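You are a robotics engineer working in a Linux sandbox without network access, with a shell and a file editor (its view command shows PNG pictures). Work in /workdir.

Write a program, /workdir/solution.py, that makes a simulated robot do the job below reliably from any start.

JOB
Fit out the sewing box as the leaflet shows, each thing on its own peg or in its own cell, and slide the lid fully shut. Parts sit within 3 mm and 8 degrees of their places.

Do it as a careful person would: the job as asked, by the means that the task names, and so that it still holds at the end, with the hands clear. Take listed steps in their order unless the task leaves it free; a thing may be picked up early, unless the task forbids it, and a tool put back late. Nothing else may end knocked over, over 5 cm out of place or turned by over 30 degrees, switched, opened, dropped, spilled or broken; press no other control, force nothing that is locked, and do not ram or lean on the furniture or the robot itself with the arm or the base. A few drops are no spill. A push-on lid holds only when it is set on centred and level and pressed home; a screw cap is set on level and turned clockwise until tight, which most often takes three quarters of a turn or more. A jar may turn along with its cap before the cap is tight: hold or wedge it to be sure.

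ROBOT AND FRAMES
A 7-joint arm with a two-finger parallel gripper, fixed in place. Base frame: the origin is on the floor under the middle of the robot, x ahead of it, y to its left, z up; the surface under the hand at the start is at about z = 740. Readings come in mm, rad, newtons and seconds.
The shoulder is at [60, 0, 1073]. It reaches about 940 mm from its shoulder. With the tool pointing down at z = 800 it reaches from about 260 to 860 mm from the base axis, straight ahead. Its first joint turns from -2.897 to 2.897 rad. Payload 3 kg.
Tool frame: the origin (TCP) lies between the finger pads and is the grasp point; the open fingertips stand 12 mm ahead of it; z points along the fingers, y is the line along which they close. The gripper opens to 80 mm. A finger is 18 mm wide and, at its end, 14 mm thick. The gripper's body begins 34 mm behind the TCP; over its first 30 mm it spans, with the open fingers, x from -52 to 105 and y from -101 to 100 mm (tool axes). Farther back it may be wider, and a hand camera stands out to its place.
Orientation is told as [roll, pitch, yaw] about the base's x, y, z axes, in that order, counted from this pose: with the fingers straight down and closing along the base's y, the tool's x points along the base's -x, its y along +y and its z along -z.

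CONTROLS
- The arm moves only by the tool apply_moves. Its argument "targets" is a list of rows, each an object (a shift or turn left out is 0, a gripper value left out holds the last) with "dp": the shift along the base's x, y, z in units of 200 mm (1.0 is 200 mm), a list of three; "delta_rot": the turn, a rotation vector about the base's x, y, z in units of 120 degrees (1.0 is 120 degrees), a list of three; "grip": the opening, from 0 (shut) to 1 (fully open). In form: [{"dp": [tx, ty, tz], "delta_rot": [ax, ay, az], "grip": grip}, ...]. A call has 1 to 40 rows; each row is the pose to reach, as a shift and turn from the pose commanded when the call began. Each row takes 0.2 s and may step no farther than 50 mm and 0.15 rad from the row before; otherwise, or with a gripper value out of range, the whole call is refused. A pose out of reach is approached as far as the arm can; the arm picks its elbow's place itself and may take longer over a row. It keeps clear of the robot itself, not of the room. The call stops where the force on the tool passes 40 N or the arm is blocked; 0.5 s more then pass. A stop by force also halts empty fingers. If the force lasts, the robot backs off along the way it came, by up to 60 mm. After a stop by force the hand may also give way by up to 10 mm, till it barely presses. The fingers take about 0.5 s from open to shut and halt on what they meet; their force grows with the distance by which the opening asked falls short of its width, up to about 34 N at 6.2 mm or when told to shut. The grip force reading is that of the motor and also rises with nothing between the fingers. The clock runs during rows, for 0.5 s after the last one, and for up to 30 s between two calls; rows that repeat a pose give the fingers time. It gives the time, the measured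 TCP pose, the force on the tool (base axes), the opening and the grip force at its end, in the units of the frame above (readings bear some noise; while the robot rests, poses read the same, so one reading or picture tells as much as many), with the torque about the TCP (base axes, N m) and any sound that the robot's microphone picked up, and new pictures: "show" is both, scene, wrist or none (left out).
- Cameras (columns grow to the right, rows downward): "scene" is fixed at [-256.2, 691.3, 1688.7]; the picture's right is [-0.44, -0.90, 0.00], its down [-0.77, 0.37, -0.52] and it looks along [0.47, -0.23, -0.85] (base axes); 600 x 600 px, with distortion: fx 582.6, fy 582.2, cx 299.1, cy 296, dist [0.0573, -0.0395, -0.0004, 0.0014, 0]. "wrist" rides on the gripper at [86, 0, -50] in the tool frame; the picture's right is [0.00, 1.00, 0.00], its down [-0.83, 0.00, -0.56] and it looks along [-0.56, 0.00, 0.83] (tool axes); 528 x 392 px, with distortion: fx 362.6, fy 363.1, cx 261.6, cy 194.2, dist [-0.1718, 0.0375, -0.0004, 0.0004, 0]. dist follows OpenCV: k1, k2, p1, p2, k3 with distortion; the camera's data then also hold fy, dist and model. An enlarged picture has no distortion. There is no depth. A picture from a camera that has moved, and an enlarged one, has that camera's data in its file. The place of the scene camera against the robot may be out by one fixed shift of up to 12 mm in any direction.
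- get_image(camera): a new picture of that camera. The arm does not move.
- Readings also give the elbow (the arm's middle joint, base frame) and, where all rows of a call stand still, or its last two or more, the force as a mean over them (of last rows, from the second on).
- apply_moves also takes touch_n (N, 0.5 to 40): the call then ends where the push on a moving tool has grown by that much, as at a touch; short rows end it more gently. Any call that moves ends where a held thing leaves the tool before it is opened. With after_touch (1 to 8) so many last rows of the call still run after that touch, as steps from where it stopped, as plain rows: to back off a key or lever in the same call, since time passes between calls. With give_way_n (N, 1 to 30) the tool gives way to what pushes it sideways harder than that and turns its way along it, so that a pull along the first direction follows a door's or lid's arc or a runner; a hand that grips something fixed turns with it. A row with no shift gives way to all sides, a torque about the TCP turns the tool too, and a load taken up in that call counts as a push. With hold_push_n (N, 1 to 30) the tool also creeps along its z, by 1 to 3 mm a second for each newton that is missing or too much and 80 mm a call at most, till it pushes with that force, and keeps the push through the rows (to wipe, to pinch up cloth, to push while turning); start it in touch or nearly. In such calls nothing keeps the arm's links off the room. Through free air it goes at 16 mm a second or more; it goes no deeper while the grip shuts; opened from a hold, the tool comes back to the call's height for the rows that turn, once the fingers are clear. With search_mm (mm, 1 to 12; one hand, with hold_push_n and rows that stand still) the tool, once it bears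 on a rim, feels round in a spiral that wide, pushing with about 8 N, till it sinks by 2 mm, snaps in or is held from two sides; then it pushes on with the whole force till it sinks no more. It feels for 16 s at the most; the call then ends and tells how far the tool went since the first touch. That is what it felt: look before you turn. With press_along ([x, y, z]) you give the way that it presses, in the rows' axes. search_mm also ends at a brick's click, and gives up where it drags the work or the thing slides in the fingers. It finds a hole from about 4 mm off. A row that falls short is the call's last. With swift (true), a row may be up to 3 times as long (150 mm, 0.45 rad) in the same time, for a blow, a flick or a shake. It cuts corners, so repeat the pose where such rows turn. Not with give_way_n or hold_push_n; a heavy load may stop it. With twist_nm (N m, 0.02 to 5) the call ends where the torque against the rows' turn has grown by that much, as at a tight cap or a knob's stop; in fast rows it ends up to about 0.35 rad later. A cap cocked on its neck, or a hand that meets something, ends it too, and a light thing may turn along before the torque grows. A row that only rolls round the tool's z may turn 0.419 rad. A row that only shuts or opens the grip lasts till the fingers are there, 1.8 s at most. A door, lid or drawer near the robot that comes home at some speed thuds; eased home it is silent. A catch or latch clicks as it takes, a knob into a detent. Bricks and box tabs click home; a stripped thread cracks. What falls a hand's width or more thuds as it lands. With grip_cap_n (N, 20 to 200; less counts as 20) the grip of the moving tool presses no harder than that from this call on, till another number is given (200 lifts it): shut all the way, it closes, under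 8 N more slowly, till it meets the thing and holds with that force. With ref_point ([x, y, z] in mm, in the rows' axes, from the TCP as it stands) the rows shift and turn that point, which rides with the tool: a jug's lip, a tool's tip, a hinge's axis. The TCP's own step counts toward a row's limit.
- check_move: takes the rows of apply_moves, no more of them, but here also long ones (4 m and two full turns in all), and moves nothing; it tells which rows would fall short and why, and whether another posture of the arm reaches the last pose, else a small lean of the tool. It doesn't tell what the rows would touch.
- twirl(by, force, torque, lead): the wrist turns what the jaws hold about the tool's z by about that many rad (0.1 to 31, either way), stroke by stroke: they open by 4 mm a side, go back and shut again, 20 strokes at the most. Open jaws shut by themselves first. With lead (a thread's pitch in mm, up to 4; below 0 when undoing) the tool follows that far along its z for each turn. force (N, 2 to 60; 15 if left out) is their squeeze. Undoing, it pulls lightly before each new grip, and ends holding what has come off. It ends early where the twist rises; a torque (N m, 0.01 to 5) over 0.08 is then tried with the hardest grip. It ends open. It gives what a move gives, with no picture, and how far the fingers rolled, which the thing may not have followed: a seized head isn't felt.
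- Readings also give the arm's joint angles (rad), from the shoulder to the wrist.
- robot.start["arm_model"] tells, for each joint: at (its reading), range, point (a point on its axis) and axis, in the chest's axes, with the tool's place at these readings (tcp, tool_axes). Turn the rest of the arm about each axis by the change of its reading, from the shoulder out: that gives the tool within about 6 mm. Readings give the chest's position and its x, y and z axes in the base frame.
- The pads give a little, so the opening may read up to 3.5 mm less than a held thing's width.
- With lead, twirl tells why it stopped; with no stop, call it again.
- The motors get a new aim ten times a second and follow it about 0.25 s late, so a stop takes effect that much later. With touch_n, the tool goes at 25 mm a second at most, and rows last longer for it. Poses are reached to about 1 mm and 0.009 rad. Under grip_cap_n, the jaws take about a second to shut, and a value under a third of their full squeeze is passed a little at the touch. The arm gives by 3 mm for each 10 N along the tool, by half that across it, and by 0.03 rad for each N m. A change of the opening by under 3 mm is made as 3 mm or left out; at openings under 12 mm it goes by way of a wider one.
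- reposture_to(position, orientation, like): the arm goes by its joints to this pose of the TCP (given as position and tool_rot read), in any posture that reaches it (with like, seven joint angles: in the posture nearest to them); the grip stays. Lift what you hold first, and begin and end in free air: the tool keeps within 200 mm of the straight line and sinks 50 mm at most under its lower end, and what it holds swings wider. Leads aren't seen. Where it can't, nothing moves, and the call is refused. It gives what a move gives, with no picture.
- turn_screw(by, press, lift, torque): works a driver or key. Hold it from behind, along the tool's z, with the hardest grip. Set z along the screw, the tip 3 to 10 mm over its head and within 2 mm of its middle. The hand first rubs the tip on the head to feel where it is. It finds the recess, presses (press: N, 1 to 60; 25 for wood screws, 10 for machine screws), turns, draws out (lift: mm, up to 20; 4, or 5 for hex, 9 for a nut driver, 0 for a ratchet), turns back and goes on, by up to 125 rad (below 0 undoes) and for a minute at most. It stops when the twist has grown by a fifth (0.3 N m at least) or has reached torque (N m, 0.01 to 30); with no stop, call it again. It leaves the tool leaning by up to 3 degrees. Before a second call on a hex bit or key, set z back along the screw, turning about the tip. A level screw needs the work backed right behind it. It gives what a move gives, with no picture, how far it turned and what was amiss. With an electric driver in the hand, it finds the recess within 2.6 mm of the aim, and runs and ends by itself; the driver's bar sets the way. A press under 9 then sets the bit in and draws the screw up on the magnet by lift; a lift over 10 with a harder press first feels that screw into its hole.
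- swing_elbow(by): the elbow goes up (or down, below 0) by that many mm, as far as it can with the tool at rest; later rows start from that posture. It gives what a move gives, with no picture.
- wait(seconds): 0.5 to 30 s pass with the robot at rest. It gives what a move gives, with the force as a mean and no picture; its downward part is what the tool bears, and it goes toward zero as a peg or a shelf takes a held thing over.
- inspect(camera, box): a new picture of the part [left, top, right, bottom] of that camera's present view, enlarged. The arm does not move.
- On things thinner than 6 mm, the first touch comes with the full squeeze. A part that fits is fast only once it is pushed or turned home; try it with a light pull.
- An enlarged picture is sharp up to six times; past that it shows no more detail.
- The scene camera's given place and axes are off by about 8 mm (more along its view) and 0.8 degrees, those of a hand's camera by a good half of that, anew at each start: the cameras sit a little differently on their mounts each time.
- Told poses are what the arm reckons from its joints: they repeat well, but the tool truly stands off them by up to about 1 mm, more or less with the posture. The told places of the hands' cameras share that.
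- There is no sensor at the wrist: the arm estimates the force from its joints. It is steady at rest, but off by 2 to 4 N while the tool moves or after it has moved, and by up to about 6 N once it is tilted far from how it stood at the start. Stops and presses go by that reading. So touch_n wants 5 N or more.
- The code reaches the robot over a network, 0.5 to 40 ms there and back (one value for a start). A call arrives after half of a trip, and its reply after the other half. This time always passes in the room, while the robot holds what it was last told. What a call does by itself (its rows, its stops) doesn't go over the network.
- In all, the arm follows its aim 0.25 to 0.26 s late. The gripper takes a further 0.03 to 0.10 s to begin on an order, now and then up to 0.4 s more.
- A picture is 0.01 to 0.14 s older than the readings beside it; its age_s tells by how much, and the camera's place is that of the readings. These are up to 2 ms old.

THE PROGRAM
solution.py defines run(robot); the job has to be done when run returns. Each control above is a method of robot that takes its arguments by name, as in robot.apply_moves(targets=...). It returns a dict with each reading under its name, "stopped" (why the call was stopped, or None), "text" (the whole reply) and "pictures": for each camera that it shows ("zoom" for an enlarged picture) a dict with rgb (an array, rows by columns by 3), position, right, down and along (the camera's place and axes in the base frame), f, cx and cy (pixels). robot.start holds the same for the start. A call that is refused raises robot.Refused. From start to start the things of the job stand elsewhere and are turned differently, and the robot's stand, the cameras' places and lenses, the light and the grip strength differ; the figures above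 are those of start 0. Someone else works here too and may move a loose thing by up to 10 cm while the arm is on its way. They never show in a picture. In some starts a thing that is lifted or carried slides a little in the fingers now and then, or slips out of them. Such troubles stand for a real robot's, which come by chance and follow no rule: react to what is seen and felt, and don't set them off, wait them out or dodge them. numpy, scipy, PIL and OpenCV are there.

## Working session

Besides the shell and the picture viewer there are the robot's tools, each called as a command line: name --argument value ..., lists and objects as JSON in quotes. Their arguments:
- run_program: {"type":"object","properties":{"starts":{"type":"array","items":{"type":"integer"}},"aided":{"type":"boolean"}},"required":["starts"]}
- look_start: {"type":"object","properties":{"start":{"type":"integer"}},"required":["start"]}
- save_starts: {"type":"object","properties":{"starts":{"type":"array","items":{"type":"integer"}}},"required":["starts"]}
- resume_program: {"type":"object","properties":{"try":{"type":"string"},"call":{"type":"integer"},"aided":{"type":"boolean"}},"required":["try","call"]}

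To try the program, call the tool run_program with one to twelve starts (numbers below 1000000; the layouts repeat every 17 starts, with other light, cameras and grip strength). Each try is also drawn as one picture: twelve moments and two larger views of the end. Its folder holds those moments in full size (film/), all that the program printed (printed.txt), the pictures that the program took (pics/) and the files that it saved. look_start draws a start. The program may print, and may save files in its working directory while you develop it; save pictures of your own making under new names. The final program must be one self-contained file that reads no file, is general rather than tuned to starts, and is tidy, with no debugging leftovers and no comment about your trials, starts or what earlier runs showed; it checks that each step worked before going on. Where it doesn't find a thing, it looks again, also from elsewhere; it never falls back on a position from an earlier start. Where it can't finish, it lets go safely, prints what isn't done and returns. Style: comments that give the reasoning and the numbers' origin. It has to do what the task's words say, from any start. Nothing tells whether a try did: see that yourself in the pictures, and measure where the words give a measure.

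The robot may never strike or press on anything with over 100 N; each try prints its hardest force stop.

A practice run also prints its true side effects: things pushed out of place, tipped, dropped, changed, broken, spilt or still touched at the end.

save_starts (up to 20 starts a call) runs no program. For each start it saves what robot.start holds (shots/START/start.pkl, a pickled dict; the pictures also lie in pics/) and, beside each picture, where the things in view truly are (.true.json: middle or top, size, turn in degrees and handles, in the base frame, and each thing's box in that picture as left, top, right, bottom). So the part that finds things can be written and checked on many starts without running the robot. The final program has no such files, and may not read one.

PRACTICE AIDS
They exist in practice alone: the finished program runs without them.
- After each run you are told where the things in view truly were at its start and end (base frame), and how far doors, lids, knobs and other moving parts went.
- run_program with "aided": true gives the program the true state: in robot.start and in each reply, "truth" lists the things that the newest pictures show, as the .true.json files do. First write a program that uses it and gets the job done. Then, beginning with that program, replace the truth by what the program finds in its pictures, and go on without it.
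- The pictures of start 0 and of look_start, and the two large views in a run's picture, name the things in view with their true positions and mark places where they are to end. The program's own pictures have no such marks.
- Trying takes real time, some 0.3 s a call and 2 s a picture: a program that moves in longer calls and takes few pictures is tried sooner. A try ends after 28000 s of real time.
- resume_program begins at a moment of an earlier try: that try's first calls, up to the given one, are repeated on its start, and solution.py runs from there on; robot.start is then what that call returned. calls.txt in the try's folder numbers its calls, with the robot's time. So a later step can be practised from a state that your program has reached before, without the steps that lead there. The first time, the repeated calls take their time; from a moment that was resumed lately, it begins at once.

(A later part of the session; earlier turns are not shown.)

```bash
cd /workdir && cat src/f_bench.py; cat dev/trace.py; cat dev/h_drop.py dev/h_c.py dev/h_b.py; cat dev/z5.py; cat dev/tb.py; cat dev/rp.py; cat build.py
```

```text
# ------------------------------------------------------------------- bench

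class Stuck(Exception):
    """The job can't go on; the text tells why."""


def aimed(point, yaw, pitch, far):
    """The tool pose that puts a point in the middle of the wrist picture, so far away."""
    return shift(*point) @ turn(Z, yaw) @ turn(Y, pitch) @ DOWN @ shift(*-carry(MOUNT, far * Z))


def best_of(found):
    return max(found, key=lambda pair: pair[0])


class Bench:
    """What is known of the table and the things on it, and the ways to look and move there."""

    def __init__(self, robot, box, lid, others):
        self.robot, self.arm, self.camera, self.scene = robot, Arm(robot), Camera(), Camera()
        self.box, self.lid, self.parts = box, lid, [box, lid, *others]
        self.board = None
        self.ground, self.leaflet, self.clutter = [], [], []
        self.held, self.hold = None, None       # the part in the fingers and its pose in the tool frame

    def known(self, *but):
        """The parts that stand somewhere known; one in the fingers doesn't count."""
        return [part for part in self.parts if part.pose is not None and part not in (self.held, *but)]

    def things(self, *but):
        return self.known(*but) + self.leaflet + self.clutter

    def obstacles(self, *but):
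        return self.ground + self.things(*but)

    def cover(self, *but):
        """All that may hide something; the lid is milky enough to count."""
        return self.known(*but) + self.leaflet + [self.held] * (self.held not in (None, *but))

    def in_box(self, points, margin=0):
        """Which points are in, over or within the margin of the box."""
        return (abs(carry(inv(self.box.pose), points)[..., :2]) - margin < (118, 75.5)).all(-1)

    def on_table(self, points):
        """Which points lie where a part may be: on the table, within 16 cm of the board."""
        x, y, _ = carry(inv(self.board), points).T
        return (abs(x) < BOARD_HALF[0] + 160) & (y > -BOARD_HALF[1] - 50) & (y < BOARD_HALF[1] + 160)

    # ---- moving

    def has_room(self, tools, mm, fine=False):
        """At which tool poses the open hand and its load have so much room."""
        obstacles = self.obstacles()
        room = clearance(obstacles, tools, OPEN, fine, mm)
        if self.held:
            load = np.array([carry(tool @ self.hold, self.held.shape.skin) for tool in tools])
            room = np.minimum(room, distance(obstacles, load, mm).min(1))
        return room >= mm

    def travel(self, goal, opening=None):
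        """Up, across and down to a pose, as low as leaves 12 mm of room; tells whether it got there.
        If the arm's posture is in the way, it is tried once more from a fresh one."""
        arm = self.arm
        for _ in range(2):
            arm.unwind()
            least_span = min(480, span(arm.aim[:3, 3]), span(goal[:3, 3]))
            for high in max(arm.aim[2, 3], goal[2, 3]) + np.arange(0, 400, 20):
                start, end = raised(arm.aim, high), raised(goal, high)
                tools = np.array(route(start, end, 15, least_span))
                if self.has_room(tools, 12).all() and self.has_room(tools, 12, fine=True).all():
                    break
            stride, poses = 30 if self.held else 45, []
            for a, b in itertools.pairwise([arm.aim, start, end, goal]):
                if not np.allclose(a, b):
                    # The arm lags behind: a repeated row keeps it from cutting the corner.
                    poses += route(a, b, stride, least_span) + [b]
            arrived = arm.follow(poses, opening)
            if not arm.stalled:
                break
        return arrived

    # ---- looking

    def snap(self):
        view = View(self.robot.get_image(camera="wrist")["pictures"]["wrist"], self.camera, self.arm.opening)
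        if self.held:
            self.held.pose = view.tool @ self.hold
        return view

    def view_from(self, goal):
        self.travel(goal, None if self.held else OPEN)
        return self.snap()

    def overview(self, point, yaw, pitch, far):
        """A view from high above, with less pitch where the arm couldn't reach so far."""
        goals = np.array([aimed(point, yaw, less, far) for less in np.arange(pitch, -30, -3)])
        return self.view_from(goals[np.maximum(strain(goals), 6).argmin()])

    def survey(self, swing=0):
        """Two rows of four views that overlap and cover the board and 15 cm round it."""
        yaw = heading(self.board[:3, 1]) + swing
        spots = [(x, -80, 30, 340) for x in (345, 115, -115, -345)]
        spots += [(x, 170, 25, 370) for x in (-345, -115, 115, 345)]
        return [self.overview(carry(self.board, (x, y, 5)), yaw, pitch, far) for x, y, pitch, far in spots]

    def look_at(self, points, far, cover, count=2):
        """Views of these points from different sides, chosen to hide little of them."""
        centre, views = points.mean(0), []
        goals = np.array([aimed(centre, yaw, pitch, far * factor) for yaw, pitch, factor
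                          in grid(np.arange(0, 360, 20), (-20, -5, 10, 25), (1, 1.4))])
        eyes = (goals @ MOUNT)[:, :3, 3]
        costs = strain(goals) + 6 * (norm(eyes - centre, axis=1) / far - 1)
        costs[~self.has_room(goals, 20)] = np.inf
        for thing in cover:
            if norm(thing.middle - centre) < thing.shape.radius + 100:
                back = inv(thing.pose)
                costs += [15 * thing.shape.hides(carry(back, points), carry(back, eye)).mean() for eye in eyes]
        # Long edges tell nothing along their length, so the views have to differ across a thing.
        extent = np.cov(points.T, bias=True) + 80 * np.eye(3)
        sights = unit((eyes - centre) @ np.linalg.cholesky(inv(extent)))
        while len(views) < count and np.isfinite(costs.min()):
            best = (costs + abs(spin(goals) - spin(self.arm.aim)) / 60).argmin()
            views.append(self.view_from(goals[best]))
            costs += 12 * ramp(sights @ sights[best], np.cos(0.8), np.cos(0.25))
        return views

    def look_at_part(self, part, pose):
        points = carry(pose, part.kind.core[:16])
        return self.look_at(points, 145 + 0.9 * part.shape.radius, self.cover(part))

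    def find(self, part, views, near=None, radius=np.inf, wanted=1):
        """Where in the views this part may be, as (likeness, pose), best first."""
        others, cover, top = self.things(part), self.cover(part), self.board[2, 3] + BOARD_HEIGHT

        def allowed(points, inside=False):
            close = True if near is None else norm((points - near)[:, :2], axis=1) < radius
            right_side = True if part in (self.box, self.lid) else self.in_box(points) == inside
            return close & right_side & self.on_table(points) & (distance(others, points, 1) > 0)

        found = search(part.kind, views, [top - 3], allowed, cover, wanted)
        if near is not None and part is self.lid:
            found += search(part.kind, views, [top + SILL + 4], allowed, cover)
        elif near is not None and part is not self.box and self.in_box(near, 40):
            # In the box it may lie on the floor, on the block or on top of a peg; a big thing on the rim too.
            levels = top + np.linspace(FLOOR, RIM if part.shape.radius > 40 else PEG_TOP, 3)
            found += search(part.kind, views, levels, lambda points: allowed(points, True), cover)
        return distinct(part.kind, found)

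    def fit(self, part, views):
        """The part's likeness and pose in the views, if it is about where it is thought to be."""
        cover, spread = self.cover(part), spread_of(1.5, min(4, 90 / part.shape.radius))
        return best_variant(part.kind, refine(part.shape, part.pose, views, spread, cover), views, cover)

    def confirm(self, part, views):
        """The fit of a pose that came from other views, and so is no chance fit of these.  In the
        box that earns it a bonus: among its own colours a true thing shows a likeness of only 0.25."""
        score, pose = self.fit(part, views)
        return score * (1.35 if part not in (self.box, self.lid) and self.in_box(part.middle) else 1), pose

    def guesses(self, part):
        """Places where the part may be, from ever wider searches."""
        if part.pose is not None:
            last = np.r_[part.middle[:2], self.board[2, 3]]
            yield part.pose
            if part is not self.box and self.in_box(last, 10):
                # What falls over the box stays near, but its walls hide much.
                around = last + grid([-25, 25], [-25, 25], [FLOOR + 20])
                views = self.look_at(around, 170 + part.shape.radius, self.cover(part), 3)
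                yield from [pose for _, pose in self.find(part, views, last, 55)[:3]]
            yield from [pose for _, pose in self.find(part, self.look_at(last[None], 300, []), last)[:2]]
        for swing in (90, 0):
            yield from [pose for _, pose in self.find(part, self.survey(swing))[:3]]
            if part is not self.box:
                views = self.look_at(self.box.middle[None], 230 + swing / 2, [], 3)
                yield from [pose for _, pose in self.find(part, views, self.box.middle, 140)[:2]]

    def locate(self, part):
        """Measure a part from close by, after searching for it if need be.
        Gives the views that show it; none if it isn't found."""
        before = np.eye(4) if part.pose is None else part.pose
        for guess in self.guesses(part):
            part.pose = guess
            views, expected = self.look_at_part(part, guess), part.middle
            if part is not self.box and self.in_box(expected):
                self.track(self.box, views)
            found = [self.confirm(part, views)] + ([self.fit_base(part, views)] if part is self.box else [])
            if best_of(found)[0] < 0.6:
                found += self.find(part, views, expected, 25 + 0.3 * part.shape.radius)
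            if best_of(found)[0] < LIKELY:
                found += self.find(part, views, expected)
            score, pose = best_of(found)
            if score > LIKELY and norm(carry(pose, part.shape.middle) - expected) > 25:
                part.pose = pose
                views = self.look_at_part(part, pose)
                score, pose = self.confirm(part, views)
            if score > LIKELY:
                part.pose = part.kind.nearest(pose, before)
                return views
        part.pose = None
        return []

    def find_tab(self, tape, views):
        """Turn the tape measure's pose so that x points to its metal tab; False if that doesn't
        show.  The tab is a gap in the yellow of the case, in views that face it."""
        tab, spins = grid([25.7, 27], [-2.2, 0, 2.2], [6.5, 9, 11.5]), stances((0, 0, 360, 180))
        votes, seen = np.zeros((2, len(spins)))

        def tally(views):
            for view, (i, spun) in itertools.product(views, enumerate(spins)):
                pose = tape.pose @ spun
                eye = carry(inv(pose), view.eye)
                if abs(heading(eye - tab[0])) < 50:
                    points = carry(pose, tab[tape.shape.hides(tab, 2 * tab[0] - eye, 1)])
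                    pixels = view.project(points[view.sees(points, self.cover())])
                    votes[i] += (1 - 2 / 255 * sample(view.mask("yellow"), pixels)).sum()
                    seen[i] += len(pixels)
            return views

        def face(i):
            flank = carry(tape.pose @ spins[i], [(18.2, -17.5, 4), (25.2, 0, 4), (18.2, 17.5, 4)])
            return tally(self.look_at(flank, 160, self.cover(), 1))

        views = list(tally(views))
        for i in (0, 60, 120, 30, 90, 150, *range(15, 180, 30)):
            if votes.max() < 4 and seen[i] < 4:
                views += face(i)
        views += face(votes.argmax())
        tape.pose = tape.pose @ spins[votes.argmax()]
        align_tab(tape, views)
        return votes.max() >= 4

    def fit_base(self, base, views):
        """Likeness and pose of the box, the block or the holder, which are light and get shoved a little.
        Rightly placed, the box has a likeness of about 0.65, but slid along its walls still up to 0.5."""
        cover, fits = self.cover(base), []
        shoves = sorted(grid(*[range(-21, 22, 7)] * 2), key=norm) if base is self.box else [(0, 0)]
        for mm, shove, handicap in ((1.2, (0, 0), 1), *((3, shove, 0.9) for shove in shoves)):
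            spread = spread_of((mm, mm, 0.4), (0.02, 0.02, mm / 3))
            pose = refine(base.shape, base.pose @ shift(*shove), views, spread, cover)
            fits.append((handicap * likeness(base.kind, pose, views, cover), pose))
            if len(fits) > 1 and best_of(fits)[0] > 0.55:
                break
        return best_of(fits)

    def track(self, part, views):
        """Follow a base; tells whether the views show it near where it was.  The block is half hidden."""
        score, pose = self.fit_base(part, views)
        seen = score > (SURE if part is self.box else 0.2)
        if seen:
            self.move(part, pose)
        return seen

    def move(self, base, pose):
        """Note a new pose of a base; what is in the box has gone along."""
        change = pose @ inv(base.pose)
        for part in self.known(base) if base is self.box else []:
            if self.in_box(part.middle):
                part.pose = change @ part.pose
        base.pose = pose

    def relocate(self, base):
        """Measure a base anew, wherever it is now."""
        before = base.pose
        found = self.locate(base)
        after, base.pose = base.pose, before
        if not found:
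            raise Stuck(f"the {base.kind.name} is no longer in sight")
        self.move(base, after)

    def follow_bases(self, bases, views):
        for base in bases:
            if not self.track(base, views):
                self.relocate(base)

    def watch_box(self):
        """An enlarged view of the box from the fixed camera."""
        whole = View(self.robot.start["pictures"]["scene"], self.scene)
        middle, half = whole.project(self.box.middle) - MARGIN, 190 * whole.scale(self.box.middle)
        corners = np.clip(np.r_[middle - half, middle + half], 0, whole.rgb.shape[0] - 2 * MARGIN)
        reply = self.robot.inspect(camera="scene", box=[int(c) for c in corners])
        return View(reply["pictures"]["zoom"], self.scene)

    def box_marks(self, watch):
        """Points, 4 mm apart, at which a watch shows the box's wood or what is in it."""
        points = carry(self.box.pose, grid(np.arange(-135, 136, 4), np.arange(-92, 93, 4), [DIVIDER_HEIGHT]))
        warm = np.maximum.reduce([watch.mask(colour) for colour in ("brown", "wood", "red", "yellow")])
        return points[sample(cv2.dilate(warm, np.ones((5, 5))), watch.project(points)) > 128]

    def clear_watch(self):
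        """A watch that shows a fair share of the box's 2400 marks; the elbow may have to get out of the way."""
        for mm in (-70, -70, 300):
< truncated lines 292-337 >
... apart
                self.camera.error = np.eye(4)
                fitted = calibrate(self.camera, BOX.shape, calibrate(self.camera, BOX.shape, start, around), around)
                fits.append((likeness(BOX, fitted, around), (fitted, self.camera.error)))
            score, (pose, self.camera.error) = best_of(fits)
            # A good camera gives 0.67 here, and half of that with the ends mistaken.
            if score > 0.37:
                self.camera.clarity = min(1.0, score / 0.67) ** 1.3
                return pose
        raise Stuck("the sewing box is not in sight")

    def take_stock(self):
        """Find everything before anything is moved, so that the hand can keep clear of it."""
        self.board = self.rough_board()
        views = self.survey()
        self.camera.balance([{"rgb": view.rgb} for view in views])
        self.box.pose = self.find_box(views)
        self.board = find_board(views, self.box.pose[2, 3])
        if self.board is None:
            raise Stuck("the blue board is not in sight")
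        table = Shape(1).solid((-900, 900), (-600, 600), (-200, 0))
        self.ground = [Thing(board_shape(), self.board), Thing(table, self.board)]
        self.leaflet, self.clutter = find_leaflet(views[4:], self.board), find_clutter(views, self.board)
        # Big things first: they hide the small ones.
        kinds = sorted({part.kind for part in self.parts[1:]},
                       key=lambda kind: (kind is not RACK, -kind.shape.radius, kind.name))
        sure = [self.box]
        for kind in kinds:
            parts = [part for part in self.parts if part.kind is kind]
            for part, (score, pose) in zip(parts, self.find(parts[0], views, wanted=len(parts))):
                part.pose = pose
                sure += [part] * bool(score > SURE)
        for part in self.parts:
            if part not in sure:
                self.locate(part)




# ======================= development trace (not part of the final program)
import time as _time, pickle as _pickle, traceback as _tb, resource as _res
np.set_printoptions(suppress=True, precision=1, linewidth=200)
_S = {"pics": [], "events": [], "job": None, "truth": [], "clock": 0}
_out = open("trace.txt", "w")
def _say(*a):
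    print(f"[{_S['clock']:.0f}s p{len(_S['pics'])}]", *a, file=_out, flush=True)
class _Spy:
    def __init__(self, robot): self.r = robot; self.start = robot.start; self.Refused = robot.Refused
    def __getattr__(self, name):
        def call(**k):
            r = getattr(self.r, name)(**k); _S["clock"] = r.get("clock", _S["clock"])
            _S["force"] = r.get("ft_force", _S.get("force"))
            if name == "reposture_to" or (name == "swing_elbow" and k["by"] < 0): _say("   POSTURE", name, _S.get("q"), np.degrees(r["joint angles"]).round(), r["position"], r["stopped"])
            if "joint angles" in r: _S["q"] = np.degrees(r["joint angles"]).round()
            for c, p in r.get("pictures", {}).items():
                _S["pics"].append((c, {a: b for a, b in p.items() if a != "rgb"}, _S["job"].arm.opening if _S["job"] else 80))
            if r.get("truth"): _S["truth"] = r["truth"]
            if name == "apply_moves" and (r["stopped"] or "out of reach" in r["text"]):
                _say("   STOP", str(r["stopped"])[:110], r["position"], r["ft_force"], r["gripper_width"], [l[:150] for l in r["text"].split("\n") if "reach" in l or "sound" in l])
            elif name == "apply_moves" and "sound" in r["text"]:
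                _say("   ", [l[:150] for l in r["text"].split("\n") if "sound" in l])
            if name == "check_move" and _S.get("cm", 0) < 3: _S["cm"] = _S.get("cm", 0) + 1; _say("check", {a: b for a, b in r.items() if a != "pictures"})
            return r
        return call
def _event(name, part=None, **k):
    b = _S["job"].bench
    _S["events"].append(dict(name=name, pic=len(_S["pics"]), part=None if part is None else b.parts.index(part), poses=[None if p.pose is None else p.pose.copy() for p in b.parts],
        held=None if b.held is None else b.parts.index(b.held), hold=None if b.hold is None else b.hold.copy(), tool=b.arm.pose.copy(), truth=_S["truth"], **k))
def _true(part):
    key = {"box": "sewing box", "divider holder": "XX", "bobbin": "cream bobbin", "tape measure": "tape"}.get(part.kind.name, part.kind.name.replace(" reel", " silk"))
    ts = [t for t in _S["truth"] if key in t["name"]]
    if not ts or part.pose is None: return ""
    t = min(ts, key=lambda t: norm(part.middle - t["centre"]))
    return f"| est-true {part.middle - t['centre']} tilt {t['tilt']} yaw {t['yaw']}"
def _where(part):
    if part.pose is None: return "NONE"
    return f"{carry(inv(_S['job'].box.pose), part.middle)} tilt {angle(part.pose[:3, 2], Z):.0f} yaw {heading(part.pose[:3, 0]):.0f}"
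def _tool(T):
    return f"(tilt {angle(T[:3, 2], -Z):.0f} spin {spin(T):.0f} r {norm((T[:3, 3] - SHOULDER)[:2]):.0f})"
def _wrap(cls, name, after):
    if not hasattr(cls, name): return
    f = getattr(cls, name)
    def g(self, *a, **k):
        before = _S["job"].bench.hold if _S["job"] else None
        r = f(self, *a, **k); _S["before"] = before; after(self, r, *a); return r
    setattr(cls, name, g)
def _stock(b, r):
    _S["camera"] = (b.camera.error, b.camera.gains, b.camera.table_warmth); _S["clarity"] = b.camera.clarity; _S["board"] = b.board
    _S["extras"] = [[(t.shape.solids, t.pose) for t in ts] for ts in (b.ground, b.leaflet, b.clutter)]
    _say("stock box", b.box.pose[:3, 3], "offset", b.arm.offset, " ".join(_S.pop("sc", [])), f"clarity {b.camera.clarity:.2f}", "leaflet", len(b.leaflet), "missing", [p.kind.name for p in b.parts if p.pose is None]); _event("stock")
_wrap(Bench, "take_stock", _stock)
_wrap(Bench, "fit", lambda b, r, part, *a: _S.setdefault("sc", []).append(f"fit{r[0]:.2f}"))
_wrap(Bench, "find", lambda b, r, part, *a: _S.setdefault("sc", []).append("find" + ",".join(f"{x[0]:.2f}" for x in r[:3])))
def _loc(b, r, part, *a):
    e = part.errors() if r and hasattr(part, "errors") else (99, 0)
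    _say("locate", part.kind.name, " ".join(_S.pop("sc", [])[-6:]), _where(part) if e[0] > 9 else f"HOME err {e[0]:.1f} mm {e[1]:.1f} deg {carry(inv(part.home), part.middle) - part.shape.middle}", _true(part)); _event("locate", part)
_wrap(Bench, "locate", _loc)
_wrap(Job, "choose", lambda j, r, part: _say(f"  plan final={r[1] is part.place}{"" if r[1] in (None, part.place) else " SLOT"} cost {r[0].cost:.1f} grip {r[0].grip.cost:.1f} w {r[0].grip.width} rooms {np.array(r[0].rooms)}", *map(_tool, r[0].tools)))
_wrap(Job, "grasp", lambda j, r, part, *a: (_say("  grasp", r, "opening", j.arm.opening), _event("pick", part)))
def _hold(j, r, view):
    h0, h1, m = _S["before"], j.bench.hold, j.bench.held.shape.middle
    _say(f"  hold {r:.2f} moved {view.tool[:3, :3] @ (carry(h1, m) - carry(h0, m))} turned {np.degrees(rotvec(h0, h1))} w {j.arm.opening}", _true(j.bench.held)); _event("hold", j.bench.held)
_wrap(Job, "measure_hold", _hold)
def _track(b, r, part, views):
    last = _S.get("box"); _S["box"] = b.box.pose
    if not r or (last is not None and norm((last - b.box.pose)[:3, 3]) > 0.9): _say("  track", part.kind.name, r, f"{likeness(part.kind, part.pose, views, b.cover(part)):.2f}", b.box.pose[:3, 3], f"{heading(b.box.pose[:3, 0]):.1f}"); _event("track", part)
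_wrap(Bench, "track", _track)
_wrap(Bench, "box_shift", lambda b, r, *a: _say(f"  watch [{norm(r):.1f}] marks", len(b.box_marks(a[0])), len(b.box_marks(a[1])), "force", _S["force"]))
_wrap(Job, "drag", lambda j, r, part, way: _say("  drag", r, part.kind.name, way))
_wrap(Job, "make_room", lambda j, r, part: _say("  make_room", r))
def _seat(j, r, part, views):
    sc = " ".join(_S.pop("sc", [])[-3:]); e = part.errors()
    if len(views) < 3 or not r or not part.is_home(): _say("seat" if len(views) < 3 else "reseat", part.kind.name, sc, f"s{likeness(part.kind, part.pose, views, j.bench.cover(part)):.2f}", "HOME" if r else "NOT", f"err {e[0]:.1f} mm {e[1]:.1f} deg {carry(inv(part.home), part.middle) - part.shape.middle}", _true(part))
    _event("seat", part)
_wrap(Job, "is_seated", _seat)
_wrap(Bench, "find_tab", lambda b, r, part, *a: _say("  tab", r, _where(part), _true(part)))
_wrap(Job, "lid_depth", lambda j, r: _say(f"  lid depth {r:.1f}", carry(inv(j.lid_pose(0)), j.lid.pose[:3, 3]), np.degrees(rotvec(j.lid_pose(0), j.lid.pose))))
_wrap(Job, "recheck", lambda j, r: (_say("recheck", " ".join(_S.pop("sc", [])), [f"{p.errors()[0]:.1f}" for p in j.steps]), _event("recheck")))
_let = Job.let_go
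def _let_go(self, *a):
    part = self.bench.held; P = self.arm.pose @ self.bench.hold
    _say("  let go" if a[0] else "  DROPPED", "off home", carry(inv(part.home), carry(P, part.shape.middle)) - part.shape.middle if hasattr(part, "home") else "", "force", _S["force"], "q", np.degrees(self.arm.joints).round().astype(int)[[2,4,5]]); _event("let", part)
    return _let(self, *a)
Job.let_go = _let_go
_init = Job.__init__
def _new(self, robot):
    _init(self, robot); _S["job"] = self
    if _ONLY is not None: self.steps = [p for i, p in enumerate(self.steps) if i in _ONLY]
Job.__init__ = _new
_run = run
def run(robot):
    try:
        _run(_Spy(robot))
    except Exception:
        _say(_tb.format_exc()); print(_tb.format_exc()[-600:])
    finally:
        u = _res.getrusage(_res.RUSAGE_SELF); _say(f"end cpu {u.ru_utime:.0f}s mem {u.ru_maxrss / 1000:.0f} MB")
        _S.pop("job"); _pickle.dump(_S, open("trace.pkl", "wb"))

_travel, _dropped = Bench.travel, set()
def _travel_drop(self, goal, opening=None):
    part = self.held
    if part is None or part in _dropped or part.kind not in _DROP:
        return _travel(self, goal, opening)
    if "rng" not in _S: _S["rng"] = np.random.default_rng(int(self.robot.start["pictures"]["scene"]["rgb"].sum()) + _SEED)
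    _dropped.add(part); share = _S["rng"].choice(_SHARES); follow = self.arm.follow
    def cut(poses, *a, **k):
        self.arm.follow = follow
        follow(poses[:max(1, int(len(poses) * share))]); _say("  HOOK drop", part.kind.name, share, carry(inv(self.box.pose), (self.arm.pose @ self.hold)[:3, 3]))
        self.arm.grip(self.arm.opening + 5); self.arm.grip(0); raise Dropped
    self.arm.follow = cut
    return _travel(self, goal, opening)
Bench.travel = _travel_drop
Job.shut_lid = lambda self: True
_DROP, _SHARES, _SEED = (*REELS, BOBBIN), (0.45, 0.55, 0.65, 0.75, 0.85, 1.0), 1
_DROP, _SHARES, _SEED = (BLOCK, TAPE, CUSHION, THIMBLE, BOBBIN), (0.1, 0.4, 0.7, 1.0), 0
from tb import *
import sys
gen=real() if sys.argv[1]=='real' else synth(sys.argv[1],int(sys.argv[2]))
for name,R,part in gen:
    t=time.time(); ch=R.job.choose(part)[0].cost; t1=time.time(); o=f'{name} {part.kind.name[:3]} {where(R,part)} old {ch:.0f}'
    if ch>25:
      for roam in (0,15):
        g,way=find_grip(part,R.b.obstacles(part),[],roam)
        if g:
            T=inv(R.b.box.pose)@part.pose@g.pose
            o+=f" | r{roam} c{g.cost:.0f} w{g.width:.0f} pinch {pads_on(part,(part.pose@g.pose)[None])[3][0]:.0f} tilt {angle(T[:3,2],-Z):.0f} way {(way@R.b.box.pose[:3,:3])[:2].round().astype(int) if roam else ''}"
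            if g.cost<25: break
        else: o+=' | none'
    print(o,f'{time.time()-t1:.0f}s',flush=True)
"""benchmark of tight spots"""
from rp import *
def real():
    for d in sorted(glob.glob('/workdir/runs/032*')):
        d=d.split('/')[-1]; R=Replay(d); L=open(f'/workdir/runs/{d}/trace.txt').read().split('\n')
        for l in L:
            if 'HOOK' in l:
                n=int(l.split()[1][1:-1]); es=[e for e in R.ev if e['pic']>n and e['name']=='locate' and e['part']>2]
                e0=[e for e in R.ev if e['pic']==n and e['name']=='let'][0]
                if not es or es[0]['part']!=e0['part']: continue
                part=R.at(es[0])
                if part.pose is not None and R.b.in_box(part.middle) and not part.is_home(): yield f'{d[9:]}:{n}',R,part
def synth(kindname,count,seed=0,runs=('031_start70','031_start66','031_start75','031_start67')):
    rng=np.random.default_rng(seed); Rs=[Replay(d) for d in runs]; k=0
    while k<count:
        R=Rs[k%len(Rs)]; j=R.job; b=R.b; R.at([e for e in R.ev if e['name']=='stock'][0])
        i={'reel':rng.integers(3,7),'bobbin':rng.integers(9,13),'thimble':7}[kindname]
        for p in j.steps[:i]: p.pose=p.home
        part=j.steps[i]
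        for _ in range(1000):
            tilt=90*(rng.random()<0.6); back=rng.random()<(0.25 if kindname=='bobbin' else 0.7)
            P=part.kind.grounded(turn(Z,rng.uniform(0,360))@turn(X,tilt)); P=shift(*-carry(P,part.shape.middle)[:2])@P
            x,y=rng.uniform(-110,110),rng.uniform(17,67) if back else rng.uniform(-67,12)
            z=FLOOR+(BLOCK_TOP if kindname=='bobbin' and abs(x)<28 and not back else 0)
            part.pose=b.box.pose@shift(x,y,z+0.05)@P
            pts=carry(part.pose,part.shape.edges[:,:3])
            if distance(b.things(part),pts,1).min()>-0.01 and min(distance([part],carry(o.pose,o.shape.edges[:,:3]),1).min() for o in b.known(part))>0: break
        k+=1; yield f'{kindname}{k}',R,part
def where(R,part):
    P=inv(R.b.box.pose)@part.pose; return f'{carry(P,part.shape.middle).round().astype(int)} t{angle(P[:3,2],Z):.0f} h{heading(P[:3,2]):.0f}'.replace('  ',' ')
from lib import *
import cv2
exec(src('z'))
class Replay:
    def __init__(s,d):
        d=f'/workdir/runs/{d}'; s.S=S=pickle.load(open(d+'/trace.pkl','rb')); s.ev=S['events']
        s.files=[f for f in sorted(glob.glob(d+'/pics/*.png'),key=lambda f:int(f.split('/')[-1].split('_')[0])) if not f.split('/')[-1].startswith('000')]
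        class R: start=pickle.load(open('/workdir/shots/0/start.pkl','rb'))
        s.job=Job(R()); s.b=b=s.job.bench; b.camera.error,b.camera.gains,b.camera.table_warmth=S['camera']; b.board=S['board']; b.camera.clarity=S.get('clarity',0.7 if 'start8' in d else 1.0)
        def mk(sol,pose):
            sh=Shape(1); sh.solids=sol; return Thing(sh,pose)
        b.ground,b.leaflet,b.clutter=[[mk(*t) for t in ts] for ts in S['extras']]
    def view(s,n):
        "n counts from 1, as p<n> in the trace"
        c,p,o=s.S['pics'][n-1]; return View(dict(p,rgb=cv2.imread(s.files[n-1])[:,:,::-1].copy()),s.b.camera,o)
    def at(s,e):
        b=s.b
        for p,P in zip(b.parts,e['poses']): p.pose=None if P is None else P.copy()
        b.held=None if e['held'] is None else b.parts[e['held']]; b.hold=e['hold']; b.arm.pose=b.arm.aim=e['tool']
        return None if e['part'] is None else b.parts[e['part']]
    def event(s,pic,name=None): return [e for e in s.ev if e['pic']==pic and name in (None,e['name'])][0]
import sys,glob
s=''.join(open(f).read() for f in sorted(glob.glob('/workdir/src/*.py')))
if len(sys.argv)>1:
    s+='\n_ONLY = %s\n'%(sys.argv[2] if len(sys.argv)>2 else None)+open('/workdir/dev/trace.py').read()
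    for f in sys.argv[3:]: s+=open(f).read()
compile(s,'solution.py','exec'); open('/workdir/solution.py','w').write(s); print(len(s.split('\n')),'lines')
```

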